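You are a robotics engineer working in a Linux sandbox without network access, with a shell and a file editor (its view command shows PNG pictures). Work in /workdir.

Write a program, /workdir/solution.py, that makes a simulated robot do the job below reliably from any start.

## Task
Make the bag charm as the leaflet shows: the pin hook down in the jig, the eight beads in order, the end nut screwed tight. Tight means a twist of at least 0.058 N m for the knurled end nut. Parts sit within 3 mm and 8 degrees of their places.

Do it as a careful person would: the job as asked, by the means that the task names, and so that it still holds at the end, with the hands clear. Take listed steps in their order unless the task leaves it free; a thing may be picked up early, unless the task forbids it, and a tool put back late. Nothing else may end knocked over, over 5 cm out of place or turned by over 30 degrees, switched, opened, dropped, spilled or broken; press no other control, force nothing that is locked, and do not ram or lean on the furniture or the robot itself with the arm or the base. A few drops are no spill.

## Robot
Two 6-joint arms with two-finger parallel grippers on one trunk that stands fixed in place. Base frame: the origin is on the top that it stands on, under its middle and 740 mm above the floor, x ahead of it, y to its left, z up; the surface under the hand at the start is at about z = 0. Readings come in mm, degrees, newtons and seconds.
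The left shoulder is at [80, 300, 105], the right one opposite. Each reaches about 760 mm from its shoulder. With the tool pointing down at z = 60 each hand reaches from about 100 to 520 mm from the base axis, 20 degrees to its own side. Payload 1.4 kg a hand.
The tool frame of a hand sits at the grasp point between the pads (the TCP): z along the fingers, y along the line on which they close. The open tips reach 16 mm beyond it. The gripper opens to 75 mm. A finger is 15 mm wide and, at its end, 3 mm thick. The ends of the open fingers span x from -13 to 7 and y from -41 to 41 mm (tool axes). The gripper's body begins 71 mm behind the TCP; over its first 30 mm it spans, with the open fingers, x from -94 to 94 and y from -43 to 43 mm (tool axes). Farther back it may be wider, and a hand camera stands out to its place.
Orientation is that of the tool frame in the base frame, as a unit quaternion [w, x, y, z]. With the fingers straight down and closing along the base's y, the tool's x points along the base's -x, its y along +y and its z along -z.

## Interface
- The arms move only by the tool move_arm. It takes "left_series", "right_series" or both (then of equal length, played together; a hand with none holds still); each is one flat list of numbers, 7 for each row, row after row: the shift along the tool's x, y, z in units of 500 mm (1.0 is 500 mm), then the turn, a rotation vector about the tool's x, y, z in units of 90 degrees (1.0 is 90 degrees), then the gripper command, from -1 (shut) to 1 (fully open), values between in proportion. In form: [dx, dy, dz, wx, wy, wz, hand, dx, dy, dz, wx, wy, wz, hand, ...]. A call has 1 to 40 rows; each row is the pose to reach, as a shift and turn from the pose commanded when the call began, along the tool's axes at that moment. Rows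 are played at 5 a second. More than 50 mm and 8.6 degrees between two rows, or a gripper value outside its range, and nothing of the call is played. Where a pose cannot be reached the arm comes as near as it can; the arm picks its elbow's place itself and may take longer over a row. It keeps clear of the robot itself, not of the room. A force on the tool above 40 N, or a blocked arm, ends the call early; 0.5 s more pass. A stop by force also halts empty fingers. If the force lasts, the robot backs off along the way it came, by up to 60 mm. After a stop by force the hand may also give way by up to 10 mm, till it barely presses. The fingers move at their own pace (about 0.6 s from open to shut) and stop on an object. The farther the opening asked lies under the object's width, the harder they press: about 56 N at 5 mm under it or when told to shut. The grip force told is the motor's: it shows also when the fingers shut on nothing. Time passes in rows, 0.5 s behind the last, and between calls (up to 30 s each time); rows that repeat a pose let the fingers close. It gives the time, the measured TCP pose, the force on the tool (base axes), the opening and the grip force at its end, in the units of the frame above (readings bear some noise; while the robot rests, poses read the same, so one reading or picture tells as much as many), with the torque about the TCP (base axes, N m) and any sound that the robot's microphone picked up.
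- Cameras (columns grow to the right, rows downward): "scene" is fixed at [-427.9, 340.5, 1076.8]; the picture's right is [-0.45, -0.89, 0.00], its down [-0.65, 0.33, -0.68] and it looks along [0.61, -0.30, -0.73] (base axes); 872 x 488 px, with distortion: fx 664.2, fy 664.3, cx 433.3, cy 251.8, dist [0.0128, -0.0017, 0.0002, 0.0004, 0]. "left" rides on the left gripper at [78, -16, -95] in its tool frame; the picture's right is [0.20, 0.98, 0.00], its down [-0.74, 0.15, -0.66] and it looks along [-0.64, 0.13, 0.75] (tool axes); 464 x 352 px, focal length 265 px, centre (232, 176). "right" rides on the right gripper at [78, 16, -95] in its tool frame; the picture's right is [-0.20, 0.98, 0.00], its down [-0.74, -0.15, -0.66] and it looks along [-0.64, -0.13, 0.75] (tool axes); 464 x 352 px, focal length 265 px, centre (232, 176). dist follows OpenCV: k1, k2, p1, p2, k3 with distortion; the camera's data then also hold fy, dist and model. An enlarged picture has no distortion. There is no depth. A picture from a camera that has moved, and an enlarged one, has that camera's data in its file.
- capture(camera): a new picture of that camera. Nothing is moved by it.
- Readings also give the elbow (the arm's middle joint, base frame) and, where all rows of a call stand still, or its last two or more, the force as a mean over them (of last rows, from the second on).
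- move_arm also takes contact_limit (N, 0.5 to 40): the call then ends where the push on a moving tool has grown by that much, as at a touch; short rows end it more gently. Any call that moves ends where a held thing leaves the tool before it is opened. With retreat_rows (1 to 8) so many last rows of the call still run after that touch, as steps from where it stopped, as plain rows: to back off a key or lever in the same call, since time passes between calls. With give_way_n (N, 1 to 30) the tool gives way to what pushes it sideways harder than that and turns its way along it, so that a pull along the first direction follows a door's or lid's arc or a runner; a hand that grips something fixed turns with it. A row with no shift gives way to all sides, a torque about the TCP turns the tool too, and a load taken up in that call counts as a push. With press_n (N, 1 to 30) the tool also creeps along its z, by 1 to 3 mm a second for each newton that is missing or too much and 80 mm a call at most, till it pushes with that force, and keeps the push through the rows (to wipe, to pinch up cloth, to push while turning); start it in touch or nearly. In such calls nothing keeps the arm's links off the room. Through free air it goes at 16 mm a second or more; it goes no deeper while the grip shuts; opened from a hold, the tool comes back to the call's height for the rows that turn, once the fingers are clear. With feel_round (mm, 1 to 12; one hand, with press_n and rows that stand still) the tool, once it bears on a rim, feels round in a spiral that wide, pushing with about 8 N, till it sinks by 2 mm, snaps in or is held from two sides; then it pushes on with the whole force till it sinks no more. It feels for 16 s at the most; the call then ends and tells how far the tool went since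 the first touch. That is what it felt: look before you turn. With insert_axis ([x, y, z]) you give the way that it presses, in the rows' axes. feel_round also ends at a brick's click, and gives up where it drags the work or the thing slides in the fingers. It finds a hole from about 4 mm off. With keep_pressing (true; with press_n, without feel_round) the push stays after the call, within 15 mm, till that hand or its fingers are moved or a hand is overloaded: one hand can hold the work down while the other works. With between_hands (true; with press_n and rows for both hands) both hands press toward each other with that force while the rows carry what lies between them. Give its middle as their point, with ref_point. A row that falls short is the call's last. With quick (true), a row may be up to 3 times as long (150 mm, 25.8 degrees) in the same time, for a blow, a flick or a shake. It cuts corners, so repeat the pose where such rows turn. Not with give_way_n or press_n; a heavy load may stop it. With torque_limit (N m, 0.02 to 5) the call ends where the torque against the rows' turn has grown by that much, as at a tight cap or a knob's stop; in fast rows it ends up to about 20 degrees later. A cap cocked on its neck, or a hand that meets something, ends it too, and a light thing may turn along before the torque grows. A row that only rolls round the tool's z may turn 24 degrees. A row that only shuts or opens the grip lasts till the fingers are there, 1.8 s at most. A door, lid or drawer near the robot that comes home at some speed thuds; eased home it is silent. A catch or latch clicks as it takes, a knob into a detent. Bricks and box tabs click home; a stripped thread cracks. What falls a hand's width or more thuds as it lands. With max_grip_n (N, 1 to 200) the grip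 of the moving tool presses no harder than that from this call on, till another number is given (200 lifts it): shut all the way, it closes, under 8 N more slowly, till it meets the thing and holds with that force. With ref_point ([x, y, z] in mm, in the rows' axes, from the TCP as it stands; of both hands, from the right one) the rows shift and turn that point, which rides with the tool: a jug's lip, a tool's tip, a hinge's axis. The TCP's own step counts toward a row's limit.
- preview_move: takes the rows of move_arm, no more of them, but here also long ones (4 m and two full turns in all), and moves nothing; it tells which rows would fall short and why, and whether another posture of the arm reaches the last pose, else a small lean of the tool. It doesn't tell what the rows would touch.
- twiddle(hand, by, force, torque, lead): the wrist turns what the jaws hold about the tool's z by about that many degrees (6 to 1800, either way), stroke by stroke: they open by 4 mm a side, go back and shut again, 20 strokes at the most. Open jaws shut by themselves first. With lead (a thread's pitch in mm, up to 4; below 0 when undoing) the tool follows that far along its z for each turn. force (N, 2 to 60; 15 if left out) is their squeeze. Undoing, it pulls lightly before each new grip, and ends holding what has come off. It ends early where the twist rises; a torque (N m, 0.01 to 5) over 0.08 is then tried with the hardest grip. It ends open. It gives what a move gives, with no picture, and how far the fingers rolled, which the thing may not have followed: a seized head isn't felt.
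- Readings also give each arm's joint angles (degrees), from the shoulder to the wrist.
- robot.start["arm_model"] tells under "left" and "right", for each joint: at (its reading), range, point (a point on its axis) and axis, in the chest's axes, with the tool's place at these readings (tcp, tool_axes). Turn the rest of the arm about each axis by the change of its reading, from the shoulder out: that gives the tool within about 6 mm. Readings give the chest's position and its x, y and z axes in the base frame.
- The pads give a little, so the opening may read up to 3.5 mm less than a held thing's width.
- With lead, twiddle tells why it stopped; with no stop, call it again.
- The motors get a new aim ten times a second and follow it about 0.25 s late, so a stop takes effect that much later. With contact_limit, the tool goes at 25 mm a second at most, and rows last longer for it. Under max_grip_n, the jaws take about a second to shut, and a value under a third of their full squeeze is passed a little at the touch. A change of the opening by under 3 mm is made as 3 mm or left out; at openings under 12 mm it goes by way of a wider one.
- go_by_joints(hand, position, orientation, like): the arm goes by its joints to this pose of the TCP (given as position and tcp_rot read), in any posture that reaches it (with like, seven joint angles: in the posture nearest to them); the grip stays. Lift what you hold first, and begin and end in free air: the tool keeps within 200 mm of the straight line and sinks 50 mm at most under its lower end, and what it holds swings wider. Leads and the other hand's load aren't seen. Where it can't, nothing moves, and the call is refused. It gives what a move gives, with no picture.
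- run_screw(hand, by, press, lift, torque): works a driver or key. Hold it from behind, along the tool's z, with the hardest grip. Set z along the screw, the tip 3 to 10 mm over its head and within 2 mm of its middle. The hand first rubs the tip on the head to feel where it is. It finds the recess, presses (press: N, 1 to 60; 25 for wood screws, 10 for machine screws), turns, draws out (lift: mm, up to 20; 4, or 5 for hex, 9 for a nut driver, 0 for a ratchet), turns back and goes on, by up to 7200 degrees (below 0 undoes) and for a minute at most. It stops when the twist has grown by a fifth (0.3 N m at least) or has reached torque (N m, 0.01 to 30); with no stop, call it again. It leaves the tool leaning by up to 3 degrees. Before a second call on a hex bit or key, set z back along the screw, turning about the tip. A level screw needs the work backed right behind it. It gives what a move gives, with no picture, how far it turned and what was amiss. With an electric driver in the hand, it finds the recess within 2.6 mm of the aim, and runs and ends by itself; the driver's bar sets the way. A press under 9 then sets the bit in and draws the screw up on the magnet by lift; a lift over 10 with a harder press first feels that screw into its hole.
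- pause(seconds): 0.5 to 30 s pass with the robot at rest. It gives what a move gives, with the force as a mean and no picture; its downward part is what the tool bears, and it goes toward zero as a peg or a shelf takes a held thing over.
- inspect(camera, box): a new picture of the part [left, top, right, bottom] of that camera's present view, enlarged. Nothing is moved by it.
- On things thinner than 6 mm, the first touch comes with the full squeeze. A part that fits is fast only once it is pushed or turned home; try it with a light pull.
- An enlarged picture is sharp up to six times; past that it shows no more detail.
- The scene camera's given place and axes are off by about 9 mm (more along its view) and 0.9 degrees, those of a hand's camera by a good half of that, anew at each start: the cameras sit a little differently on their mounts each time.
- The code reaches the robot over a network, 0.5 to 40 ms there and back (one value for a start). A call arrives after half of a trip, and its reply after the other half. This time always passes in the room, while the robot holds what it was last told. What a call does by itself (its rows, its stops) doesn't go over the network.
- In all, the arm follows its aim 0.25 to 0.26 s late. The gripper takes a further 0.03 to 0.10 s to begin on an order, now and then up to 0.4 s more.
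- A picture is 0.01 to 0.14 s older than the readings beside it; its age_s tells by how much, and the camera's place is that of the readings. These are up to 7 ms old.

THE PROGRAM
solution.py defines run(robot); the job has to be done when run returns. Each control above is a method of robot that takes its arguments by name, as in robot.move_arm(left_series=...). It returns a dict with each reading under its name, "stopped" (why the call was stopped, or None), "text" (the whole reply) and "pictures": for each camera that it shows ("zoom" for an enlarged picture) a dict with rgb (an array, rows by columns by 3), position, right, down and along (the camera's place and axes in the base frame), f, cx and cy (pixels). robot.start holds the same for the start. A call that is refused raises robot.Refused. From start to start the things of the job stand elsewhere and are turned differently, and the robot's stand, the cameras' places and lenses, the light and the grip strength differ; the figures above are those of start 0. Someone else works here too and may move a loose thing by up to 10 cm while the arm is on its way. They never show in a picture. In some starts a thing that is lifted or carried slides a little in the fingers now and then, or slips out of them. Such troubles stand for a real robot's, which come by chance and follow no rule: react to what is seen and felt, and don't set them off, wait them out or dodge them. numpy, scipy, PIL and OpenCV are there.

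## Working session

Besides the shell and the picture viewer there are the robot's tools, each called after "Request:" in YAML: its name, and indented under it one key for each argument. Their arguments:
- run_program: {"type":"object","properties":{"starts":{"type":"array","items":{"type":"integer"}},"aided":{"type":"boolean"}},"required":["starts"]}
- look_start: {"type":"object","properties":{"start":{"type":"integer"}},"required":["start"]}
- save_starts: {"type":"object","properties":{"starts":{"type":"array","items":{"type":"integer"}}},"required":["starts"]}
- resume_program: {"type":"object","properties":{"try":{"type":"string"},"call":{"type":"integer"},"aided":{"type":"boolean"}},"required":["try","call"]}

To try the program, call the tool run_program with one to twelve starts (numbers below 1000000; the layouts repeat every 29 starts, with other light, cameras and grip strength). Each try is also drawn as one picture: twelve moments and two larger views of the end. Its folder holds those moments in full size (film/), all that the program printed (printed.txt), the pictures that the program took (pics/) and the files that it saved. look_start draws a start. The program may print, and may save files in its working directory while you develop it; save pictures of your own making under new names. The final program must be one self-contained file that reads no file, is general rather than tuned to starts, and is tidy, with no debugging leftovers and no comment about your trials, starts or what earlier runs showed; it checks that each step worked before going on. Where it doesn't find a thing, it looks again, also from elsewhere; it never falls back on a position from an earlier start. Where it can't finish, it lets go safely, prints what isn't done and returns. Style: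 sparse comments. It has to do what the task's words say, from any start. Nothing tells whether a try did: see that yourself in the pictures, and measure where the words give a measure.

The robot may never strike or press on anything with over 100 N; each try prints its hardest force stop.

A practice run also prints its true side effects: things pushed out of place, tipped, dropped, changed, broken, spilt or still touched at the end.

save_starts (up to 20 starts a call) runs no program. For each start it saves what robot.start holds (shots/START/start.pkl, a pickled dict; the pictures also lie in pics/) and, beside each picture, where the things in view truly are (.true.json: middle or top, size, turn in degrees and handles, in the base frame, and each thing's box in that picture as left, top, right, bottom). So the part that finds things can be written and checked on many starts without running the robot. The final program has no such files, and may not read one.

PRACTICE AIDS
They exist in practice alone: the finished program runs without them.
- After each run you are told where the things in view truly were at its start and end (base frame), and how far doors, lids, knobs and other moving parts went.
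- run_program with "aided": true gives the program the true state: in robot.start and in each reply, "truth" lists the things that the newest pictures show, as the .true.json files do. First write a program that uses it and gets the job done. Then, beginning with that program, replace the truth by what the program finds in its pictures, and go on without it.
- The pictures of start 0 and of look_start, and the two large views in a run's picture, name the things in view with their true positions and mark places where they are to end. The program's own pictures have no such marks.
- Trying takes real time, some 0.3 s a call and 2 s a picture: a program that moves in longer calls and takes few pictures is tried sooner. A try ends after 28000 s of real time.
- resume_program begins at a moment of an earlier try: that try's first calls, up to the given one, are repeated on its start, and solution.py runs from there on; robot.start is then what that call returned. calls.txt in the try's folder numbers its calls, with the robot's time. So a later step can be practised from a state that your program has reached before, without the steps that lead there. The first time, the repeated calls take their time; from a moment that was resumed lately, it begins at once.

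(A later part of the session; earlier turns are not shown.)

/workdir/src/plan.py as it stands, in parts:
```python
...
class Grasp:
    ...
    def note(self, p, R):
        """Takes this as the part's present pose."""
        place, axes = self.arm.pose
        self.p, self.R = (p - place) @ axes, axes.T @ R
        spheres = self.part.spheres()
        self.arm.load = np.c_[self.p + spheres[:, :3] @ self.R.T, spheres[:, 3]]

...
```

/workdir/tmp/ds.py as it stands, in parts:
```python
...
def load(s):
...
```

Request:
run_program:
  starts: [0,3,5,11,15,19]
  aided: true

```text
start 0: the program ran to its end; ended at 177 s after 192 calls; force stops 0; side effects: bc bar is still touched; picture: runs/025_start0/film.png
truly, at the start (base frame, mm): charm pin middle [513.0, -126.0, 22.0], turned 42.0 degrees; gold disc bead middle [297.0, 64.0, 5.0], turned 33.0 degrees; teal barrel bead middle [367.0, -44.0, 10.0], turned 24.0 degrees; white round bead middle [341.0, 99.0, 9.0], turned -124.0 degrees; large orange bead middle [261.0, 36.0, 12.0], turned 29.0 degrees; white round bead middle [153.0, -82.0, 9.0], turned 107.0 degrees; purple cube bead middle [248.0, 176.0, 9.0], turned -154.0 degrees; teal barrel bead middle [287.0, -13.0, 10.0], turned 165.0 degrees; gold disc bead middle [379.0, -306.0, 5.0], turned 104.0 degrees; knurled end nut middle [142.0, -144.0, 8.0], turned 174.0 degrees; leaflet middle [399.0, 274.0, 133.0], turned -52.0 degrees; bead board middle [385.0, -166.0, 8.0], turned -45.0 degrees; pink round bead middle [407.0, -145.0, 19.0], turned -45.0 degrees; pin rest middle [516.0, -128.0, 13.0], turned -48.0 degrees; sealed bead jar middle [276.0, 544.0, 40.0], turned -36.0 degrees; green cube bead middle [99.0, 163.0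, 19.0], turned -45.0 degrees
truly, at the end (base frame, mm): charm pin middle [165.0, -489.0, 193.0], turned -54.0 degrees; gold disc bead middle [297.0, 64.0, 5.0], turned 33.0 degrees; teal barrel bead middle [367.0, -44.0, 10.0], turned 24.0 degrees; white round bead middle [341.0, 99.0, 9.0], turned -124.0 degrees; large orange bead middle [261.0, 36.0, 12.0], turned 29.0 degrees; white round bead middle [153.0, -82.0, 9.0], turned 107.0 degrees; purple cube bead middle [248.0, 176.0, 9.0], turned -154.0 degrees; teal barrel bead middle [287.0, -13.0, 10.0], turned 165.0 degrees; gold disc bead middle [379.0, -306.0, 5.0], turned 104.0 degrees; knurled end nut middle [142.0, -144.0, 8.0], turned 174.0 degrees; sealed bead jar middle [276.0, 544.0, 40.0], turned -36.0 degrees; sealed bead jar middle [226.0, 622.0, 40.0], turned -45.0 degrees; leaflet middle [399.0, 274.0, 133.0], turned -52.0 degrees; green cube bead middle [99.0, 163.0, 19.0], turned -45.0 degrees; bead board middle [117.0, 103.0, 8.0], turned -45.0 degrees; black barrel bead middle [95.0, 81.0, 20.0], turned -45.0 degrees
A hand could not be drawn back: a pose is out of reach
A hand could not be drawn back: a pose is out of reach
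Not done: the pin, the gold bead, the teal bead, the white bead, the orange bead, the white bead, the purple bead, the teal bead, the gold bead, setting the nut on, screwing the nut tight (a pose is out of reach).

start 3: the program ran to its end; ended at 2861 s after 1949 calls; force stops 0; side effects: none; picture: runs/025_start3/film.png
truly, at the start (base frame, mm): charm pin middle [407.0, -92.0, 22.0], turned 0.0 degrees; gold disc bead middle [171.0, 127.0, 5.0], turned -6.0 degrees; teal barrel bead middle [300.0, -158.0, 10.0], turned 82.0 degrees; large orange bead middle [165.0, -11.0, 12.0], turned -17.0 degrees; white round bead middle [175.0, 266.0, 9.0], turned 80.0 degrees; purple cube bead middle [349.0, 214.0, 9.0], turned 98.0 degrees; teal barrel bead middle [416.0, 350.0, 10.0], turned 17.0 degrees; gold disc bead middle [295.0, 86.0, 6.0], turned -107.0 degrees; knurled end nut middle [190.0, -144.0, 8.0], turned 164.0 degrees; green cube bead middle [335.0, 395.0, 19.0], turned -90.0 degrees; bead board middle [305.0, 340.0, 8.0], turned -90.0 degrees; pin rest middle [408.0, -95.0, 13.0], turned -90.0 degrees; leaflet middle [653.0, 258.0, 133.0], turned -105.0 degrees; pink round bead middle [335.0, -40.0, 19.0], turned -90.0 degrees; bead board middle [305.0, -40.0, 8.0], turned -90.0 degrees; cord spool middle [720.0, -410.0, 20.0], turned -90.0 degrees
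truly, at the end (base frame, mm): gold disc bead middle [280.0, 150.0, 41.0], turned 82.0 degrees; teal barrel bead middle [280.0, 150.0, 56.0], turned 64.0 degrees; white round bead middle [280.0, 150.0, 75.0], turned -89.0 degrees; large orange bead middle [280.0, 150.0, 95.0], turned 35.0 degrees; white round bead middle [280.0, 150.0, 116.0], turned 64.0 degrees; purple cube bead middle [280.0, 150.0, 133.0], turned 172.0 degrees; teal barrel bead middle [280.0, 150.0, 152.0], turned -78.0 degrees; gold disc bead middle [280.0, 150.0, 166.0], turned -155.0 degrees; knurled end nut middle [280.0, 150.0, 178.0], turned 36.0 degrees; black barrel bead middle [275.0, 340.0, 20.0], turned -90.0 degrees; green cube bead middle [335.0, 395.0, 19.0], turned -90.0 degrees; bead board middle [305.0, 340.0, 8.0], turned -90.0 degrees
Not done: screwing the nut tight (the nut does not run down the thread).

start 5: the program ran to its end; ended at 752 s after 585 calls; force stops 0; side effects: none; picture: runs/025_start5/film.png
truly, at the start (base frame, mm): charm pin middle [430.0, -129.0, 22.0], turned 5.0 degrees; gold disc bead middle [126.0, 272.0, 5.0], turned 5.0 degrees; teal barrel bead middle [142.0, 105.0, 10.0], turned 15.0 degrees; white round bead middle [99.0, -86.0, 9.0], turned 12.0 degrees; large orange bead middle [354.0, 90.0, 12.0], turned 102.0 degrees; white round bead middle [441.0, 193.0, 9.0], turned -86.0 degrees; purple cube bead middle [126.0, 206.0, 9.0], turned 173.0 degrees; teal barrel bead middle [416.0, 369.0, 8.0], turned -160.0 degrees; gold disc bead middle [466.0, 84.0, 5.0], turned -43.0 degrees; knurled end nut middle [182.0, 62.0, 8.0], turned 160.0 degrees; bead board middle [331.0, 329.0, 8.0], turned -89.0 degrees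; green cube bead middle [360.0, 384.0, 19.0], turned -89.0 degrees; black barrel bead middle [301.0, 329.0, 20.0], turned -89.0 degrees; pin rest middle [431.0, -132.0, 13.0], turned -85.0 degrees; pink round bead middle [335.0, -90.0, 19.0], turned -90.0 degrees; bead board middle [305.0, -90.0, 8.0], turned -90.0 degrees
truly, at the end (base frame, mm): charm pin middle [280.0, 100.0, 93.0], turned 90.0 degrees; gold disc bead middle [126.0, 272.0, 5.0], turned 5.0 degrees; teal barrel bead middle [280.0, 99.0, 56.0], turned -12.0 degrees; white round bead middle [280.0, 99.0, 116.0], turned -71.0 degrees; large orange bead middle [280.0, 100.0, 95.0], turned 174.0 degrees; white round bead middle [281.0, 100.0, 75.0], turned -168.0 degrees; purple cube bead middle [280.0, 99.0, 133.0], turned 166.0 degrees; teal barrel bead middle [281.0, 100.0, 152.0], turned 18.0 degrees; gold disc bead middle [280.0, 99.0, 41.0], turned -109.0 degrees; knurled end nut middle [182.0, 62.0, 8.0], turned 160.0 degrees; black barrel bead middle [301.0, 329.0, 20.0], turned -89.0 degrees; green cube bead middle [360.0, 384.0, 19.0], turned -89.0 degrees; bead board middle [331.0, 329.0, 8.0], turned -89.0 degrees
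Not done: the gold bead, setting the nut on, screwing the nut tight (the arm fell short of a pose).

start 11: the program ran to its end; ended at 231 s after 193 calls; force stops 0; side effects: bc bar is still touched; picture: runs/025_start11/film.png
truly, at the start (base frame, mm): charm pin middle [546.0, 113.0, 22.0], turned 79.0 degrees; gold disc bead middle [269.0, 100.0, 5.0], turned 39.0 degrees; teal barrel bead middle [312.0, -113.0, 10.0], turned -106.0 degrees; white round bead middle [6.0, -94.0, 9.0], turned -153.0 degrees; large orange bead middle [692.0, 38.0, 12.0], turned 165.0 degrees; white round bead middle [695.0, -63.0, 9.0], turned 175.0 degrees; purple cube bead middle [338.0, 91.0, 9.0], turned -41.0 degrees; teal barrel bead middle [407.0, 94.0, 10.0], turned 12.0 degrees; gold disc bead middle [286.0, -14.0, 7.0], turned 142.0 degrees; knurled end nut middle [437.0, -85.0, 8.0], turned -79.0 degrees; leaflet middle [439.0, 336.0, 133.0], turned -16.0 degrees; pin rest middle [550.0, 112.0, 13.0], turned -11.0 degrees; pink round bead middle [540.0, 35.0, 19.0], turned 0.0 degrees; bead board middle [540.0, 5.0, 8.0], turned 0.0 degrees; bead board middle [160.0, 5.0, 8.0], turned 0.0 degrees; black barrel bead middle [160.0, -25.0, 20.0], turned 0.0 degrees
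truly, at the end (base frame, mm): charm pin middle [157.0, -471.0, 183.0], turned 147.0 degrees; gold disc bead middle [269.0, 100.0, 5.0], turned 39.0 degrees; teal barrel bead middle [312.0, -113.0, 10.0], turned -106.0 degrees; white round bead middle [6.0, -94.0, 9.0], turned -153.0 degrees; large orange bead middle [692.0, 38.0, 12.0], turned 165.0 degrees; white round bead middle [695.0, -63.0, 9.0], turned 175.0 degrees; purple cube bead middle [338.0, 91.0, 9.0], turned -41.0 degrees; teal barrel bead middle [407.0, 94.0, 10.0], turned 12.0 degrees; gold disc bead middle [286.0, -14.0, 7.0], turned 142.0 degrees; knurled end nut middle [437.0, -85.0, 8.0], turned -79.0 degrees; sealed bead jar middle [-40.0, 430.0, 40.0], turned 9.0 degrees; leaflet middle [439.0, 336.0, 133.0], turned -16.0 degrees; sealed bead jar middle [-220.0, 440.0, 40.0], turned -9.0 degrees; green cube bead middle [105.0, 35.0, 19.0], turned 0.0 degrees
A hand could not be drawn back: a pose is out of reach
A hand could not be drawn back: a pose is out of reach
Not done: the pin, the gold bead, the teal bead, the white bead, the orange bead, the white bead, the purple bead, the teal bead, the gold bead, setting the nut on, screwing the nut tight (a pose is out of reach).

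start 15: the program ran to its end; ended at 1736 s after 1719 calls; force stops 0; side effects: none; picture: runs/025_start15/film.png
truly, at the start (base frame, mm): charm pin middle [453.0, 4.0, 22.0], turned 3.0 degrees; gold disc bead middle [439.0, 362.0, 5.0], turned -137.0 degrees; teal barrel bead middle [339.0, 196.0, 10.0], turned -154.0 degrees; white round bead middle [401.0, 223.0, 9.0], turned -136.0 degrees; white round bead middle [136.0, 205.0, 9.0], turned -152.0 degrees; purple cube bead middle [486.0, 241.0, 9.0], turned -97.0 degrees; teal barrel bead middle [183.0, 152.0, 10.0], turned -109.0 degrees; gold disc bead middle [467.0, 123.0, 5.0], turned -52.0 degrees; knurled end nut middle [163.0, -93.0, 7.0], turned 138.0 degrees; bead board middle [305.0, 340.0, 8.0], turned -90.0 degrees; green cube bead middle [335.0, 395.0, 19.0], turned -90.0 degrees; black barrel bead middle [275.0, 340.0, 20.0], turned -90.0 degrees; leaflet middle [648.0, 218.0, 133.0], turned -89.0 degrees; pink round bead middle [282.0, -40.0, 19.0], turned -111.0 degrees; pin rest middle [454.0, 1.0, 13.0], turned -87.0 degrees; bead board middle [254.0, -30.0, 8.0], turned -111.0 degrees
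truly, at the end (base frame, mm): charm pin middle [314.0, 203.0, 11.0], turned 73.0 degrees; gold disc bead middle [388.0, 182.0, 9.0], turned -107.0 degrees; teal barrel bead middle [374.0, 185.0, 8.0], turned -106.0 degrees; white round bead middle [297.0, 208.0, 11.0], turned 73.0 degrees; large orange bead middle [317.0, 203.0, 12.0], turned 68.0 degrees; white round bead middle [339.0, 196.0, 10.0], turned 72.0 degrees; purple cube bead middle [356.0, 191.0, 9.0], turned -107.0 degrees; teal barrel bead middle [279.0, 214.0, 12.0], turned -107.0 degrees; gold disc bead middle [265.0, 218.0, 13.0], turned -111.0 degrees; knurled end nut middle [400.0, 178.0, 8.0], turned -108.0 degrees; black barrel bead middle [275.0, 340.0, 20.0], turned -90.0 degrees; green cube bead middle [335.0, 395.0, 19.0], turned -90.0 degrees; bead board middle [305.0, 340.0, 8.0], turned -90.0 degrees
Not done: setting the nut on, screwing the nut tight (the pin does not show in the jig).

start 19: the program ran to its end; ended at 2651 s after 1803 calls; force stops 0; side effects: none; picture: runs/025_start19/film.png
truly, at the start (base frame, mm): charm pin middle [458.0, -8.0, 22.0], turned -26.0 degrees; gold disc bead middle [417.0, 142.0, 5.0], turned -83.0 degrees; teal barrel bead middle [345.0, 132.0, 10.0], turned 42.0 degrees; white round bead middle [272.0, 424.0, 9.0], turned -66.0 degrees; large orange bead middle [172.0, 82.0, 12.0], turned 92.0 degrees; white round bead middle [224.0, 68.0, 9.0], turned -126.0 degrees; purple cube bead middle [218.0, 212.0, 9.0], turned 168.0 degrees; teal barrel bead middle [350.0, 72.0, 10.0], turned 52.0 degrees; gold disc bead middle [93.0, -177.0, 5.0], turned 106.0 degrees; knurled end nut middle [191.0, -4.0, 8.0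], turned 94.0 degrees; green cube bead middle [353.0, 319.0, 19.0], turned -117.0 degrees; bead board middle [301.0, 284.0, 8.0], turned -117.0 degrees; black barrel bead middle [275.0, 298.0, 20.0], turned -117.0 degrees; pink round bead middle [335.0, -90.0, 19.0], turned -90.0 degrees; bead board middle [305.0, -90.0, 8.0], turned -90.0 degrees; leaflet middle [650.0, 139.0, 133.0], turned -94.0 degrees
truly, at the end (base frame, mm): gold disc bead middle [280.0, 101.0, 42.0], turned -37.0 degrees; teal barrel bead middle [281.0, 100.0, 56.0], turned 116.0 degrees; white round bead middle [281.0, 102.0, 116.0], turned 139.0 degrees; large orange bead middle [281.0, 101.0, 95.0], turned 73.0 degrees; white round bead middle [280.0, 101.0, 75.0], turned 165.0 degrees; purple cube bead middle [281.0, 101.0, 133.0], turned -104.0 degrees; teal barrel bead middle [280.0, 102.0, 152.0], turned 100.0 degrees; gold disc bead middle [281.0, 102.0, 166.0], turned -178.0 degrees; knurled end nut middle [280.0, 102.0, 178.0], turned -25.0 degrees; black barrel bead middle [275.0, 298.0, 20.0], turned -117.0 degrees; bead board middle [301.0, 284.0, 8.0], turned -117.0 degrees; green cube bead middle [353.0, 319.0, 19.0], turned -117.0 degrees; bead board middle [305.0, -90.0, 8.0], turned -90.0 degrees; pink round bead middle [335.0, -90.0, 19.0], turned -90.0 degrees
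Not done: screwing the nut tight (the nut does not run down the thread).
```

```bash
cd /workdir; for s in 0 11; do echo == $s; grep -v "spot_held\| go " runs/025_start$s/out.txt | sed -n '4,34p' | cut -c1-230; done
```

```text
== 0
  45 c72  park(left) -> None
  84 c140  park(right) -> None
 198 c173  hunt(nut [29] None 3) -> nut@[ 144.5 -144.9    7.6] z[-0.  0.  1.]
 198 c173 jig [235.14 -49.14   0.01] 135.03124821777212 rest [ 517.38 -127.45   -0.01] teal@[289.3 -12.   10.2] z[0. 0. 1.] teal@[368.7 -42.9  10. ] z[0. 0. 1.] purple@[250.  177.3   8.5] z[0. 0. 1.] orange@[262.6  36.9  11.5] z[0
 199 c174 TRUTH 
 199 c174 checkpoint take_stock0
 199 c174 STEP stand_pin
 207 c178   examine_pin([ 517.38 -127.45   21.49] [-0.67  0.74 -0.  ]) -> True
 207 c178  find_pin() -> None
 216 c178  plan(pin@[477.  -80.3  21.5] z[ 0.68 -0.74  0.  ]) -> None
 220 c178    plan(pin@[151.1 -53.4   4.5] z[-1.   -0.09  0.  ]) -> None
 227 c178    plan(pin@[ 31.6 -63.9   4.5] z[1.   0.09 0.  ]) -> grasp(right hp[57.4  0.  41.5] axis[-0.91  0.   -0.42] open19)
 227 c178   handy_way(left [ 91.38 -58.63   0.  ] pin@[477.  -80.3  21.5] z[ 0.68 -0.74  0.  ]) -> ([1.   0.09 0.  ],1.00)
 231 c178    plan(pin@[ 360.9 -506.5    4.5] z[0.42 0.91 0.  ]) -> grasp(right hp[28.   0.  34.6] axis[-0.82  0.   -0.57] open19)
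 231 c178   handy_way(right [ 386.27 -452.14    0.  ] pin@[477.  -80.3  21.5] z[ 0.68 -0.74  0.  ]) -> ([0.42 0.91 0.  ],1.00)
 249 c178   plan(pin@[477.  -80.3  21.5] z[ 0.68 -0.74  0.  ]) -> grasp(right hp[34.5  0.   9. ] axis[-1.  0. -0.] open19)
 263 c180    refit(pin@[477.  -80.3  21.5] z[ 0.68 -0.74  0.  ] (v151)) -> None
 266 c184    refit(pin@[477.3 -82.1  21.5] z[ 0.67 -0.74  0.01] (v151,v152)) -> None
 269 c188       shut right 25 -> 2.1
 271 c189   take(grasp(right hp[34.5  0.   9. ] axis[-1.  0. -0.] open19)) -> None
 271 c189    carry(grasp(right hp[34.7 -1.   8. ] axis[-1.  0.  0.] open19)) TROUBLE the pin part sits badly in the fingers
 271 c189   put_down(grasp(right hp[34.7 -1.   8. ] axis[-1.  0.  0.] open19)) TROUBLE the pin part sits badly in the fingers
 271 c189  restage(pin@[477.  -80.3  21.5] z[ 0.68 -0.74  0.  ]) TROUBLE the pin part sits badly in the fingers
 271 c189 MISHAP stand_pin the pin part sits badly in the fingers
 271 c189 STEP traced
 276 c190     plan(pin@[151.1 -53.4   4.5] z[-1.   -0.09  0.  ]) -> None
 279 c190     plan(pin@[ 31.6 -63.9   4.5] z[1.   0.09 0.  ]) -> grasp(right hp[57.4  0.  41.5] axis[-0.91  0.   -0.42] open19)
 279 c190    handy_way(left [ 91.38 -58.63   0.  ] pin@[476.5 -80.9  20.8] z[ 0.67 -0.74  0.  ]) -> ([1.   0.09 0.  ],1.00)
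 281 c190     plan(pin@[ 360.9 -506.5    4.5] z[0.42 0.91 0.  ]) -> grasp(right hp[28.   0.  34.6] axis[-0.82  0.   -0.57] open19)
 281 c190    handy_way(right [ 386.27 -452.14    0.  ] pin@[476.5 -80.9  20.8] z[ 0.67 -0.74  0.  ]) -> ([0.42 0.91 0.  ],1.00)
 281 c190     carry(grasp(right hp[34.7 -1.   8. ] axis[-1.  0.  0.] open19)) TROUBLE the pin part sits badly in the fingers
== 11
  39 c61  park(left) -> None
  70 c109  park(right) -> None
 185 c146    TEXT move_arm the left forearm leant on something, up to 25 N | stops so far: 1 | stopped in row 9 (left hand): the arm was blocked; the commanded pose is now the measured one
 189 c147    TEXT move_arm stops so far: 1
 193 c151  hunt(nut [27] None 3) -> None
 193 c151 jig [350.41 -16.27   0.02] 0.3271958476577334 rest [530.01 120.57   0.01] teal@[407.8  98.4  10.4] z[0. 0. 1.] teal@[ 312.3 -109.3   10.3] z[0. 0. 1.] purple@[338.   94.9   8.7] z[0. 0. 1.] orange@[693.7  42.8  11.5] z[0
 194 c152 TRUTH 
 194 c152 checkpoint take_stock0
 194 c152 STEP stand_pin
 197 c153    TEXT move_arm stops so far: 1
 197 c153    park(right [-0.6   0.57  1.02  1.36 -0.26 -0.97]) -> None
 203 c154    TEXT move_arm stops so far: 1
 209 c156    TEXT move_arm stops so far: 1
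 211 c158    TEXT move_arm stops so far: 1
 218 c160    TEXT move_arm stops so far: 1
 218 c161   examine_pin([530.01 120.57  21.51] [-0.98  0.19 -0.  ]) -> False
 219 c162    TEXT move_arm stops so far: 1
 221 c164    TEXT move_arm stops so far: 1
 231 c167    TEXT move_arm stops so far: 1
 237 c169    TEXT move_arm stops so far: 1
 240 c171    TEXT move_arm stops so far: 1
 247 c173    TEXT move_arm stops so far: 1
 248 c174   examine_pin([515.   67.5   4. ] [1. 0. 0.]) -> False
 249 c175    TEXT move_arm stops so far: 1
 256 c177    TEXT move_arm stops so far: 1
 257 c178   examine_pin([535. 135.   4.] [-0.99  0.14  0.  ]) -> True
 257 c178  find_pin() -> None
 260 c178  plan(pin@[490.1 125.8  21.5] z[ 0.98 -0.19  0.  ]) -> None
 263 c178    plan(pin@[321.  244.5   4.5] z[-0.42 -0.91  0.  ]) -> grasp(left hp[31.1  0.  29.2] axis[-0.91  0.   -0.42] open19)
 263 c178   handy_way(left [295.64 190.12   0.  ] pin@[490.1 125.8  21.5] z[ 0.98 -0.19  0.  ]) -> ([-0.42 -0.91  0.  ],1.00)
 265 c178    plan(pin@[ 442.6 -259.6    4.5] z[-0.26  0.97  0.  ]) -> grasp(right hp[32.3  0.  26.3] axis[-0.94  0.   -0.34] open19)
```

```bash
cd /workdir; for s in 3 19 15; do echo == $s; grep  "MISHAP\|STEP\|TRUTH.*purple" runs/025_start$s/out.txt | sed -n '10,34p' | cut -c1-150; done
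```

```text
== 3
 476 c337 STEP traced
 494 c349 STEP thread white
 557 c401 STEP thread orange
 605 c436 MISHAP thread the orange part sits badly in the fingers
 606 c436 STEP traced
 628 c449 STEP thread orange
 656 c468 MISHAP thread no place to look from
 656 c468 STEP traced
 676 c480 STEP thread orange
 744 c538 MISHAP thread the orange part stays 6.6 mm off its line
 744 c538 STEP traced
 768 c551 STEP thread orange
 821 c589 STEP thread white
 876 c632 STEP thread purple
 921 c669 TRUTH charm [280 150  93] y90 t0 | purple [280 150 133] y-177 t0
 921 c669 STEP thread teal
 970 c709 TRUTH charm [280 150  93] y90 t0 | purple [280 149 133] y-177 t0
 970 c709 STEP thread gold
1029 c753 TRUTH charm [280 150  93] y90 t0 | purple [280 149 133] y-177 t0
1029 c753 STEP start_nut
1104 c794 TRUTH charm [280 150  93] y89 t0 | purple [281 149 133] y-178 t0 | knurled [280 150 182] y162 t0
1104 c794 STEP screw
1826 c1004 MISHAP screw the nut does not run down the thread
1826 c1004 STEP traced
1835 c1011 TRUTH charm [280 150  93] y88 t0 | purple [280 150 133] y179 t0 | knurled [280 150 178] y140 t0
== 19
 581 c421 STEP thread white
 633 c459 STEP thread purple
 755 c544 TRUTH charm [280 100  93] y-90 t0 | purple [281 100 133] y-89 t0
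 755 c544 STEP thread teal
 806 c573 TRUTH charm [280 100  93] y-90 t0 | purple [281 100 133] y-89 t0
 806 c573 STEP thread gold
 861 c614 TRUTH charm [280 100  93] y-90 t0 | purple [281 100 133] y-89 t0
 861 c614 STEP start_nut
 940 c649 TRUTH charm [280 100  93] y-92 t0 | purple [281 100 133] y-91 t0 | knurled [280 101 182] y114 t0
 940 c649 STEP screw
1648 c849 MISHAP screw the nut does not run down the thread
1648 c849 STEP traced
1657 c856 TRUTH charm [280 100  93] y-92 t0 | purple [281 100 133] y-97 t0 | knurled [280 100 178] y57 t0
1657 c856 STEP screw
1961 c958 MISHAP screw the nut does not run down the thread
1961 c958 STEP traced
1990 c981 TRUTH charm [280 100  93] y-92 t0 | purple [281 100 133] y-98 t0 | knurled [280 100 178] y48 t0
1990 c981 STEP screw
2293 c1086 MISHAP screw the nut does not run down the thread
2293 c1086 STEP traced
2321 c1108 TRUTH charm [280 100  93] y-92 t0 | purple [281 100 133] y-99 t0 | knurled [280 100 178] y35 t0
2321 c1108 STEP screw
2648 c1211 MISHAP screw the nut does not run down the thread
2648 c1211 STEP traced
2656 c1218 TRUTH charm [280 101  93] y-92 t1 | purple [281 101 133] y-100 t0 | knurled [280 102 178] y23 t0
== 15
 659 c467 STEP thread teal
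 705 c503 TRUTH charm [280 150  93] y90 t0 | purple [280 149 133] y-89 t0
 705 c503 STEP thread gold
 752 c543 TRUTH charm [280 150  93] y90 t0 | purple [280 149 133] y-89 t0
 752 c543 STEP start_nut
 846 c616 MISHAP start_nut the arm fell short of a pose
 846 c616 STEP traced
 857 c622 TRUTH charm [280 150  93] y90 t0 | purple [280 149 133] y-89 t0
 857 c622 STEP start_nut
 975 c691 MISHAP start_nut the arm fell short of a pose
 975 c691 STEP traced
 987 c697 TRUTH charm [280 150  93] y90 t0 | purple [280 149 133] y-89 t0
 987 c697 STEP start_nut
1397 c993 MISHAP start_nut a nut part was not found
1397 c993 STEP traced
1407 c999 TRUTH charm [280 150  93] y90 t0 | purple [280 149 133] y-89 t0
1407 c999 STEP start_nut
1827 c1306 MISHAP start_nut a nut part was not found
1827 c1306 STEP traced
1838 c1312 TRUTH charm [280 150  93] y90 t0 | purple [280 149 133] y-89 t0
1838 c1312 STEP start_nut
2348 c1659 MISHAP start_nut the held nut part was not seen from two sides
2349 c1659 STEP traced
2484 c1678 MISHAP traced the pin does not show in the jig
2484 c1678 STEP traced
```

```bash
cd /workdir; awk '/STEP screw/{f=1} f' runs/025_start3/out.txt | awk '/MISHAP/{exit} {print}' | grep -v " go \|sweep.*None" | cut -c1-140 | sed 's/grasp([^)]*)//' | sed -n '1,8p;30,110p'
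```

```text
1104 c794 STEP screw
1104 c794  crown_ -> (grasp(left hp[ 0.   0.  13.3] axis[-0.64  0.   -0.
1107 c795   park(right arr) -> None
1114 c804  sound_out( arr) -> ([283.22 150.36 177.42],[-0.47  0.03 -1.59])
1114 c805  nut_gap(left 2.10) -> 3.98
1119 c807       shut left 25 -> 14.3
1119 c807  grip_nut( [283.22 150.36 181.4 ] -5.93 25) -> 0
1142 c811  nut_gap(left 3.98) -> 3.80
1302 c857       shut left 25 -> 14.0
1302 c857  grip_nut( [283.22 150.36 179.67] -5.93 25) -> 0
1318 c861  nut_gap(left 2.25) -> 2.11
1321 c863       shut left 25 -> 14.3
1321 c863  grip_nut( [283.22 150.36 179.53] -5.93 25) -> 0
1336 c867  nut_gap(left 2.11) -> 1.94
1340 c870       shut left 25 -> 14.2
1340 c870  grip_nut( [283.22 150.36 179.36] -5.93 25) -> 0
1356 c874  nut_gap(left 1.94) -> 1.79
1360 c876       shut left 200 -> 13.7
1360 c876  grip_nut( [283.22 150.36 179.21] -5.93 200) -> 0
1379 c880  nut_gap(left 1.79) -> 1.64
1382 c882       shut left 200 -> 14.0
1382 c882  grip_nut( [283.22 150.36 179.06] -5.93 200) -> 0
1403 c886  nut_gap(left 1.64) -> 1.42
1406 c888       shut left 200 -> 13.8
1406 c888  grip_nut( [283.22 150.36 178.84] -5.93 200) -> 0
1420 c892  nut_gap(left 1.42) -> 1.27
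1424 c894       shut left 200 -> 13.7
1424 c894  grip_nut( [283.22 150.36 178.7 ] -5.93 200) -> 0
1442 c898  nut_gap(left 1.27) -> 0.98
1446 c901       shut left 200 -> 14.0
1446 c901  grip_nut( [283.22 150.36 178.4 ] -5.93 200) -> 0
1463 c905  nut_gap(left 0.98) -> 1.02
1467 c907       shut left 200 -> 13.8
1467 c907  grip_nut( [283.22 150.36 178.45] -5.93 200) -> 0
1485 c911  nut_gap(left 1.02) -> 0.66
1488 c914       shut left 200 -> 13.7
1488 c914  grip_nut( [283.22 150.36 178.09] -5.93 200) -> 0
1509 c918  nut_gap(left 0.66) -> 0.52
1513 c921       shut left 200 -> 14.0
1513 c921  grip_nut( [283.22 150.36 177.94] -5.93 200) -> 0
1534 c925  nut_gap(left 0.52) -> 0.38
1537 c927       shut left 200 -> 13.8
1537 c927  grip_nut( [283.22 150.36 177.8 ] -5.93 200) -> 0
1562 c931  nut_gap(left 0.38) -> 0.38
1565 c933       shut left 200 -> 13.7
1565 c933  grip_nut( [283.22 150.36 177.81] -5.93 200) -> 0
1586 c937  nut_gap(left 0.38) -> 0.36
1589 c939       shut left 200 -> 14.0
1589 c939  grip_nut( [283.22 150.36 177.78] -5.93 200) -> 0
1608 c943  nut_gap(left 0.36) -> 0.17
1612 c945       shut left 200 -> 14.0
1612 c945  grip_nut( [283.22 150.36 177.6 ] -5.93 200) -> 0
1630 c949  nut_gap(left 0.17) -> 0.10
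1633 c951       shut left 200 -> 14.0
1633 c951  grip_nut( [283.22 150.36 177.52] -5.93 200) -> 0
1651 c955  nut_gap(left 0.10) -> 0.21
1654 c957       shut left 200 -> 14.0
1654 c957  grip_nut( [283.22 150.36 177.63] -5.93 200) -> 0
1673 c961  nut_gap(left 0.21) -> 0.14
1677 c963       shut left 200 -> 13.9
1677 c963  grip_nut( [283.22 150.36 177.56] -5.93 200) -> 0
1699 c967  nut_gap(left 0.14) -> 0.14
1703 c969       shut left 200 -> 13.9
1703 c969  grip_nut( [283.22 150.36 177.57] -5.93 200) -> 0
1707 c970    TEXT move_arm stopped in row 3 (left hand): the torque grew by the amount asked; the commanded pose is now the measured one
1707 c970  sweep( [282.75 150.39 175.97] -7.77) -> stopped in row 3 (left hand)
1710 c973  nut_gap(left 0.14) -> 0.25
1713 c975       shut left 200 -> 13.9
1713 c975  grip_nut( [283.22 150.36 177.68] -5.93 200) -> 0
1731 c979  nut_gap(left 0.25) -> 0.35
1734 c981       shut left 200 -> 13.9
1734 c981  grip_nut( [283.22 150.36 177.78] -5.93 200) -> 0
1756 c985  nut_gap(left 0.35) -> 0.27
1759 c987       shut left 200 -> 13.8
1759 c987  grip_nut( [283.22 150.36 177.69] -5.93 200) -> 0
1776 c991  nut_gap(left 0.27) -> 0.24
1780 c994       shut left 200 -> 13.8
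1780 c994  grip_nut( [283.22 150.36 177.66] -5.93 200) -> 0
1800 c998  nut_gap(left 0.24) -> 0.28
1803 c1000       shut left 200 -> 13.8
1803 c1000  grip_nut( [283.22 150.36 177.71] -5.93 200) -> 0
1826 c1004  nut_gap(left 0.28) -> 0.33
```

```bash
cd /workdir; for s in 3 19; do echo == $s; awk '/STEP screw/{f=1} f' runs/025_start$s/out.txt | awk '/nut_gap/{printf "%s ",$NF} /torque grew/{printf "[STOP r%s] ",$8} /MISHAP/{print "\nMISHAP"} /crown_grasp/{print substr($0,30,90)}' | cut -c1-420 | head -12; grep -h "sound\|crack\|click\|thud" runs/025_start$s/out.txt | grep -v sound_out | head -5; done; cat runs/020_start*/out.txt 2>/dev/null | tail -32 | cut -c1-200
```

```text
== 3
84.5 150.9 180.1] z[-0.  0.  1.] [284.45 150.89 180.1 ]) -> (grasp(left hp[ 0.   0.  13.3]
3.98 3.80 3.64 3.51 2.97 2.91 2.78 2.52 2.25 2.11 1.94 1.79 1.64 1.42 1.27 0.98 1.02 0.66 0.52 0.38 0.38 0.36 0.17 0.10 0.21 0.14 0.14 [STOP r3] [STOP raxis[-0.64] 0.25 0.35 0.27 0.24 0.28 0.33 
MISHAP
284.5 150.9 180.1] z[-0.  0.  1.] [284.45 150.89 180.1 ]) -> (grasp(left hp[ 0.   0.  13.3
0.32 0.14 0.10 0.10 0.13 0.12 0.05 0.16 0.13 0.19 0.12 0.13 0.21 0.12 0.16 0.37 
MISHAP
284.5 150.9 180.1] z[-0.  0.  1.] [284.45 150.89 180.1 ]) -> (grasp(left hp[ 0.   0.  13.3
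0.27 0.11 0.04 0.25 0.05 0.20 0.13 0.19 0.13 0.19 0.17 0.14 0.14 0.31 0.13 0.16 
MISHAP
@[284.5 150.9 180.1] z[-0.  0.  1.] [284.45 150.89 180.1 ]) -> (grasp(left hp[ 0.   0.  13
284.5 150.9 180.1] z[-0.  0.  1.] [284.45 150.89 180.1 ]) -> (grasp(left hp[ 0.   0.  13.3
0.33 0.24 0.25 0.13 0.20 0.31 0.36 0.19 0.20 0.27 0.10 0.21 0.20 0.20 0.20 0.19 
== 19
82.1 100.6 180.1] z[-0. -0.  1.] [282.05 100.62 180.09]) -> (grasp(left hp[ 0.   0.  13.3]
3.30 3.12 3.05 2.86 2.45 2.28 1.96 1.92 1.68 1.44 1.38 1.24 0.93 0.88 0.69 0.65 0.44 0.27 0.13 -0.11 -0.06 -0.09 -0.08 -0.07 -0.07 -0.18 -0.07 -0.09 -0.17 -0.26 -0.14 -0.07 
MISHAP
82.1 100.6 180.1] z[-0. -0.  1.] [282.05 100.62 180.09]) -> (grasp(left hp[ 0.   0.  13.3]
-0.23 -0.20 -0.21 -0.26 -0.15 -0.17 -0.17 -0.20 -0.16 [STOP r4] [STOP raxis[-0.5] -0.05 -0.08 -0.20 -0.19 -0.19 -0.17 -0.28 
MISHAP
[282.1 100.6 180.1] z[-0. -0.  1.] [282.05 100.62 180.09]) -> (grasp(left hp[ 0.   0.  13.
82.1 100.6 180.1] z[-0. -0.  1.] [282.05 100.62 180.09]) -> (grasp(left hp[ 0.   0.  13.3]
-0.19 -0.28 -0.23 -0.29 -0.27 -0.26 [STOP r4] [STOP raxis[-0.5] -0.15 -0.13 -0.18 -0.21 -0.25 -0.17 -0.23 -0.29 -0.14 -0.22 
MISHAP
@[282.1 100.6 180.1] z[-0. -0.  1.] [282.05 100.62 180.09]) -> (grasp(left hp[ 0.   0.  13
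282.1 100.6 180.1] z[-0. -0.  1.] [282.05 100.62 180.09]) -> (grasp(left hp[ 0.   0.  13.3
 114 c712 25N -29 nut [280.0, 0.0, 178.0] y-31.0 t0 | - | pur [280.0, 0.0, 133.0] y-99.0 t0 F [0.4, -3.0, 0.8] T [-0.08, 0.02, 0.2] 14.2 21.4
 121 c714 25N -39 nut [279.0, 0.0, 178.0] y-36.0 t0 | - | pur [280.0, 1.0, 133.0] y-99.0 t0 F [-0.5, -1.5, 0.2] T [-0.07, 0.0, 0.14] 14.5 21.9
 125 c716 checkpoint g40_40
 125 c717 open nut [280.0, 0.0, 178.0] y-34.0 t0 | - | pur [280.0, 1.0, 133.0] y-97.0 t0 F [-0.4, 4.1, -2.9] T [-0.01, 0.0, -0.02] 24.4 0.1
 133 c719 shut nut [280.0, 0.0, 178.0] y-33.0 t0 | - | pur [280.0, 1.0, 133.0] y-97.0 t0 F [0.5, -2.4, 2.3] T [-0.02, 0.05, -0.04] 14.2 33.4
 139 c721 40N -9 nut [281.0, -1.0, 178.0] y-36.0 t1 | - | pur [281.0, -1.0, 133.0] y-99.0 t1 F [2.2, -5.4, 2.4] T [-0.04, -0.05, 0.17] 14.2 33.1
 145 c723 40N -19 nut [281.0, -2.0, 178.0] y-38.0 t1 | - | pur [281.0, -1.0, 133.0] y-100.0 t1 F [0.2, -3.7, 2.4] T [-0.06, 0.01, 0.2] 13.9 31.5
 152 c725 40N -29 nut [280.0, -1.0, 178.0] y-41.0 t1 | - | pur [280.0, 0.0, 133.0] y-99.0 t1 F [-2.0, 3.0, -0.2] T [-0.09, -0.06, 0.22] 13.9 32.3
 160 c727 40N -39 nut [279.0, 0.0, 178.0] y-43.0 t0 | - | pur [280.0, 0.0, 133.0] y-100.0 t0 F [1.0, -4.8, 2.7] T [-0.03, 0.09, 0.24] 13.9 32.2
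 163 c729 checkpoint g200_60
 164 c730 open nut [280.0, 0.0, 178.0] y-41.0 t0 | - | pur [280.0, 1.0, 133.0] y-98.0 t0 F [-1.0, 4.7, -2.7] T [-0.04, 0.0, -0.02] 24.1 0.1
 169 c732 shut nut [280.0, 0.0, 178.0] y-41.0 t0 | - | pur [280.0, 0.0, 134.0] y-98.0 t0 F [0.9, 0.1, 0.3] T [0.01, -0.05, -0.02] 14.2 55.2
 175 c734 200N -9 nut [281.0, -2.0, 178.0] y-49.0 t1 | - | pur [281.0, -1.0, 133.0] y-100.0 t1 F [-0.5, -4.1, 3.1] T [-0.03, 0.0, 0.26] 13.9 54.5
 181 c736 200N -19 nut [279.0, -2.0, 178.0] y-52.0 t1 | - | pur [280.0, -1.0, 133.0] y-99.0 t1 F [-0.3, -2.5, 1.7] T [-0.08, -0.02, 0.15] 13.9 54.5
 189 c738 200N -29 nut [279.0, -1.0, 178.0] y-52.0 t1 | - | pur [280.0, 0.0, 133.0] y-100.0 t1 F [-1.6, 4.1, -6.2] T [-0.17, 0.01, 0.1] 13.6 54.8
 197 c740 200N -39 nut [279.0, 0.0, 178.0] y-55.0 t0 | - | pur [279.0, 1.0, 133.0] y-100.0 t0 F [2.3, -5.2, 1.7] T [-0.04, 0.11, 0.23] 13.6 55.3
 203 c742 200N -48 nut [279.0, 1.0, 178.0] y-61.0 t0 | - | pur [280.0, 1.0, 133.0] y-100.0 t0 F [-1.3, 3.3, 0.7] T [-0.17, -0.03, 0.28] 13.6 54.7
 211 c744 200N -58 nut [279.0, 1.0, 178.0] y-68.0 t1 | - | pur [279.0, 1.0, 133.0] y-100.0 t1 F [1.9, -4.4, 1.7] T [-0.08, 0.13, 0.26] 13.6 54.7
 215 c746 checkpoint g200_100
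 216 c747 open nut [280.0, 1.0, 178.0] y-65.0 t0 | - | pur [280.0, 1.0, 133.0] y-98.0 t0 F [-1.1, 5.9, -4.0] T [-0.05, 0.02, -0.06] 23.8 0.0
 220 c749 shut nut [280.0, 1.0, 178.0] y-65.0 t0 | - | pur [280.0, 1.0, 133.0] y-98.0 t0 F [-0.3, 0.6, -0.4] T [-0.01, 0.01, -0.01] 13.6 55.9
 225 c751 200N -9 nut [280.0, -1.0, 178.0] y-68.0 t0 | - | pur [280.0, 0.0, 133.0] y-100.0 t0 F [0.4, -4.4, 2.1] T [0.0, -0.03, 0.24] 13.6 54.9
 232 c753 200N -18 nut [280.0, -1.0, 178.0] y-71.0 t0 | - | pur [280.0, 0.0, 133.0] y-101.0 t0 F [2.4, -4.7, 2.5] T [-0.04, 0.04, 0.24] 13.6 54.7
 240 c755 200N -28 nut [279.0, -1.0, 178.0] y-80.0 t1 | - | pur [280.0, 0.0, 133.0] y-101.0 t0 F [1.4, -5.5, 1.8] T [-0.06, -0.05, 0.37] 13.6 55.4
 246 c757 200N -38 nut [280.0, -1.0, 178.0] y-84.0 t0 | - | pur [280.0, 0.0, 133.0] y-101.0 t0 F [0.5, -4.7, 2.8] T [-0.01, 0.05, 0.34] 13.9 55.4
 253 c759 200N -49 nut [279.0, -1.0, 178.0] y-83.0 t0 | - | pur [280.0, 0.0, 133.0] y-100.0 t0 F [-0.3, -2.0, 0.7] T [-0.06, 0.04, 0.18] 13.9 55.1
 259 c761 200N -59 nut [279.0, 0.0, 178.0] y-84.0 t1 | - | pur [279.0, 1.0, 133.0] y-100.0 t1 F [1.3, -1.6, 2.4] T [-0.03, 0.13, 0.22] 13.6 54.6
 265 c763 200N -68 nut [279.0, 1.0, 178.0] y-84.0 t1 | - | pur [279.0, 1.0, 133.0] y-100.0 t1 F [-2.0, 1.0, 0.0] T [-0.16, 0.01, 0.26] 13.6 55.5
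 272 c765 200N -78 nut [279.0, 3.0, 178.0] y-85.0 t1 | - | pur [280.0, 2.0, 133.0] y-101.0 t1 F [-4.5, 2.7, -0.3] T [-0.1, 0.07, 0.39] 13.6 54.6
 278 c767 200N -88 nut [279.0, 3.0, 178.0] y-85.0 t1 | - | pur [279.0, 3.0, 133.0] y-101.0 t1 F [-2.0, 1.7, 0.3] T [-0.02, 0.09, 0.28] 13.9 54.8
 283 c769 200N -99 nut [279.0, 4.0, 178.0] y-84.0 t1 | - | pur [279.0, 3.0, 133.0] y-100.0 t1 F [-2.8, 1.4, -0.7] T [-0.05, 0.08, 0.17] 13.9 55.7
 286 c771 open nut [280.0, 3.0, 178.0] y-82.0 t1 | - | pur [280.0, 3.0, 133.0] y-98.0 t1 F [-3.1, 2.4, -2.8] T [-0.06, -0.03, -0.02] 23.8 0.0
```

```bash
cd /workdir
cat tmp/show.py | head -30; grep -n "^146 \|^145 \|^147 " runs/025_start11/calls.txt; python - <<'E'
import pickle,numpy as np
np.set_printoptions(precision=0,suppress=True,linewidth=200)
D=pickle.load(open('/workdir/runs/025_start11/log.pkl','rb'))
for e in D['log']:
    if 108<e['call']<178 and e['side']!='scene': print(e['n'],e['call'],e['tag'],e['side'],'%.0f'%e['f'],np.degrees(e['joints']))
print(D['state']['leaflet'],D['state']['doubt'],D['state']['boards'])
E
```

```text
import sys,pickle,glob,cv2,numpy as np
def render(e,w=340):
    im=cv2.imdecode(e['png'],1)[...,::-1].copy(); k=w/im.shape[1]
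    im=cv2.resize(im,None,fx=k,fy=k,interpolation=cv2.INTER_AREA); s=''
    for uv,score,_ in e['marks'].values():
        for u in (uv*k).astype(int): im[max(u[1],0):u[1]+1,max(u[0],0):u[0]+1]=(0,255,0)
        s+=' %.2f'%score
    cv2.putText(im,'%d %s %s%s'%(e['n'],e['side'][0],e['tag'][:10],s[:22]),(2,12),0,.42,(0,255,255),1)
    out=np.zeros((int(w*352/464),w,3),np.uint8); h=min(len(out),len(im)); out[:h,:im.shape[1]]=im[:h,:w]; return out
def montage(ims,cols):
    while len(ims)%cols: ims.append(ims[0]*0)
    return np.vstack([np.hstack(ims[i:i+cols]) for i in range(0,len(ims),cols)])
if __name__=='__main__':
    ims=[];w=340
    for a in sys.argv[1:]:
        if a[0]=='w': w=int(a[1:])
        elif '_' in a: L=pickle.load(open(glob.glob('/workdir/runs/'+a.replace('_','_start'))[0]+'/log.pkl','rb'))['log']
        elif a[0].isalpha(): ims+=[render(e,w) for e in L if e['tag']==a]
        elif '-' in a: i,j=map(int,a.split('-')); ims+=[render(e,w) for e in L[i:j+1]]
        else: ims.append(render(L[int(a)],w))
    cv2.imwrite('/workdir/tmp/o.png',montage(ims,min(len(ims),1380//w)))
145:145 104.4 s inspect
146:146 107.2 s move_arm
147:147 113.6 s move_arm
121 144 hunt left 265 [ 61. -29. 129.  74.  -8. -51.]
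122 145 hunt left 1028 [ 61. -29. 129.  74.  -8. -51.]
123 148 hunt right 265 [  48.    4.  101.   72.   -9. -102.]
124 149 hunt right 1036 [  48.    4.  101.   72.   -9. -102.]
125 150 hunt right 1592 [  48.    4.  101.   72.   -9. -102.]
126 151 hunt right 900 [  48.    4.  101.   72.   -9. -102.]
127 155 examine_pin left 430 [-35.  32.  60.  77. -15. -56.]
128 157 examine_pin left 906 [-27.  42.  61.  74.  -9. -69.]
129 159 examine_pin left 430 [-12.  20.  78.  67.  13.  33.]
130 161 examine_pin left 901 [-21.  35.  68.  71.   9.  46.]
131 163 fresh_views left 265 [-12.  20.  77.  67.  12.  34.]
132 165 fresh_views left 265 [-35.  32.  60.  77. -15. -55.]
133 166 fresh_views left 265 [-35.  32.  60.  77. -15. -55.]
134 168 examine_pin left 431 [-15.  28.  70.  71.  17.  51.]
135 170 examine_pin left 910 [-29.  39.  66.  69.   8.  38.]
136 172 examine_pin left 430 [-41.  39.  52.  80. -16. -62.]
137 174 examine_pin left 903 [-32.  45.  52.  80.  -9. -74.]
138 176 examine_pin left 426 [-34.  39.  53.  81. -17. -65.]
(array([418., 248.,   0.]), np.float64(-0.2848328231659578)) 15.0 [(array([160.,   8.,  -0.]), array([[ 1., -0., -0.],
       [ 0.,  1., -0.],
       [ 0.,  0.,  1.]])), (array([541.,   9.,   0.]), array([[ 1., -0., -0.],
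       [ 0.,  1.,  0.],
       [ 0., -0.,  1.]]))]
```

View /workdir/runs/025_start11/film.png

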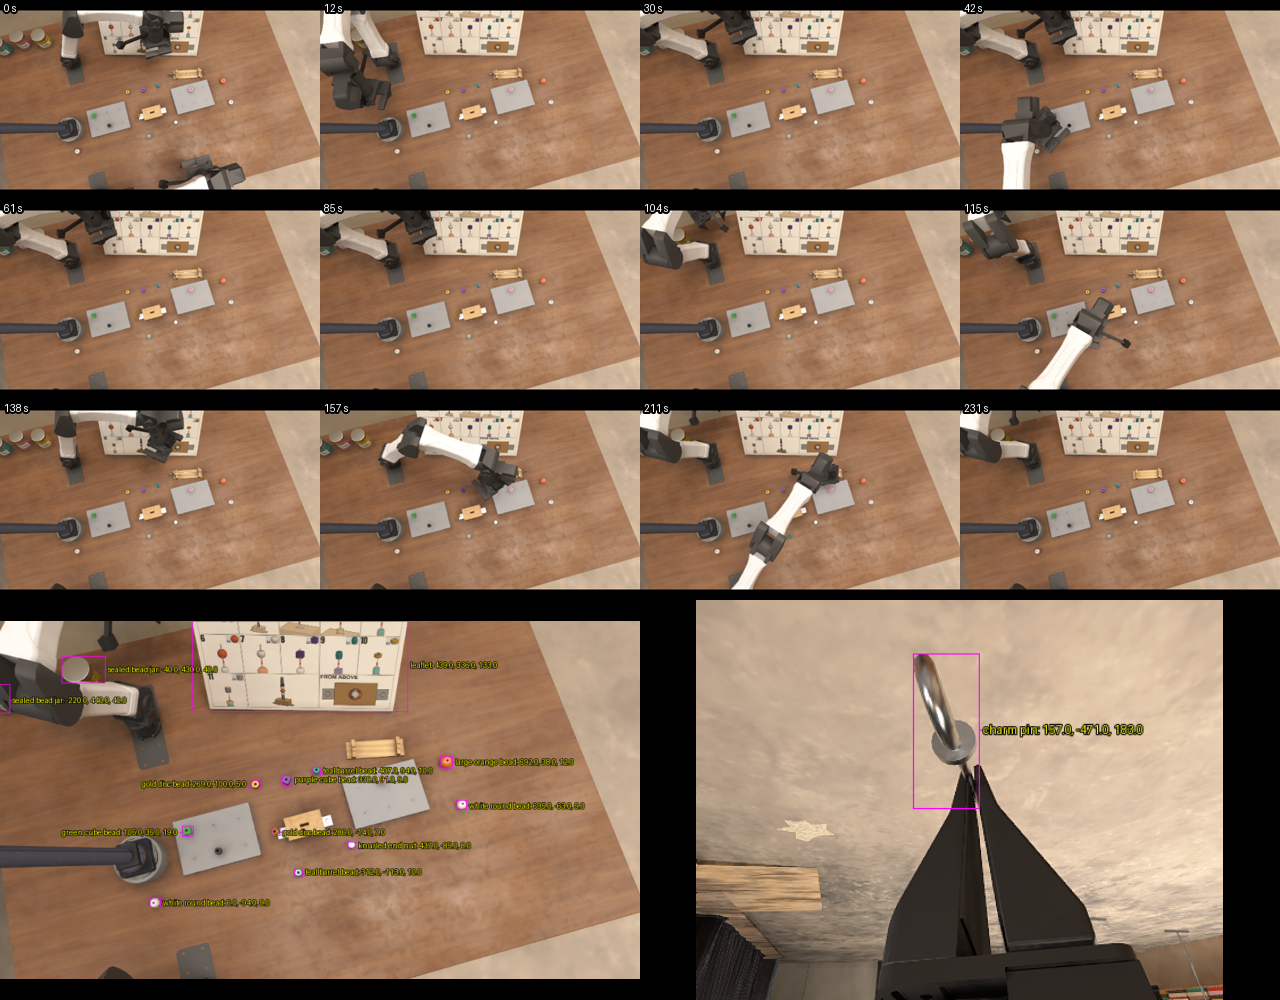

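```bash
cd /workdir; export OMP_NUM_THREADS=1; python tmp/show.py w450 025_11 121 122 123 127 128 130; ls runs/025_start11/film; python - <<'E'
import pickle,numpy as np
np.set_printoptions(precision=0,suppress=True,linewidth=200)
D=pickle.load(open('/workdir/runs/025_start11/log.pkl','rb'))
for n in (121,123,127): print([(s,np.degrees(q)) for s,q,o in D['log'][n]['hands']])
E
```

```text
00_0s.png
01_12s.png
02_30s.png
03_42s.png
04_61s.png
05_85s.png
06_104s.png
07_115s.png
08_138s.png
09_157s.png
10_211s.png
11_231s.png
[('left', array([ 61., -29., 129.,  74.,  -8., -51.])), ('right', array([-60., -20., 105.,  79.,   0.,   0.]))]
[('left', array([ 94., -23., 117.,  79.,  -8., -63.])), ('right', array([  48.,    4.,  101.,   72.,   -9., -102.]))]
[('left', array([-35.,  32.,  60.,  77., -15., -56.])), ('right', array([-66., -22., 105.,  76.,  -0.,  -6.]))]
```

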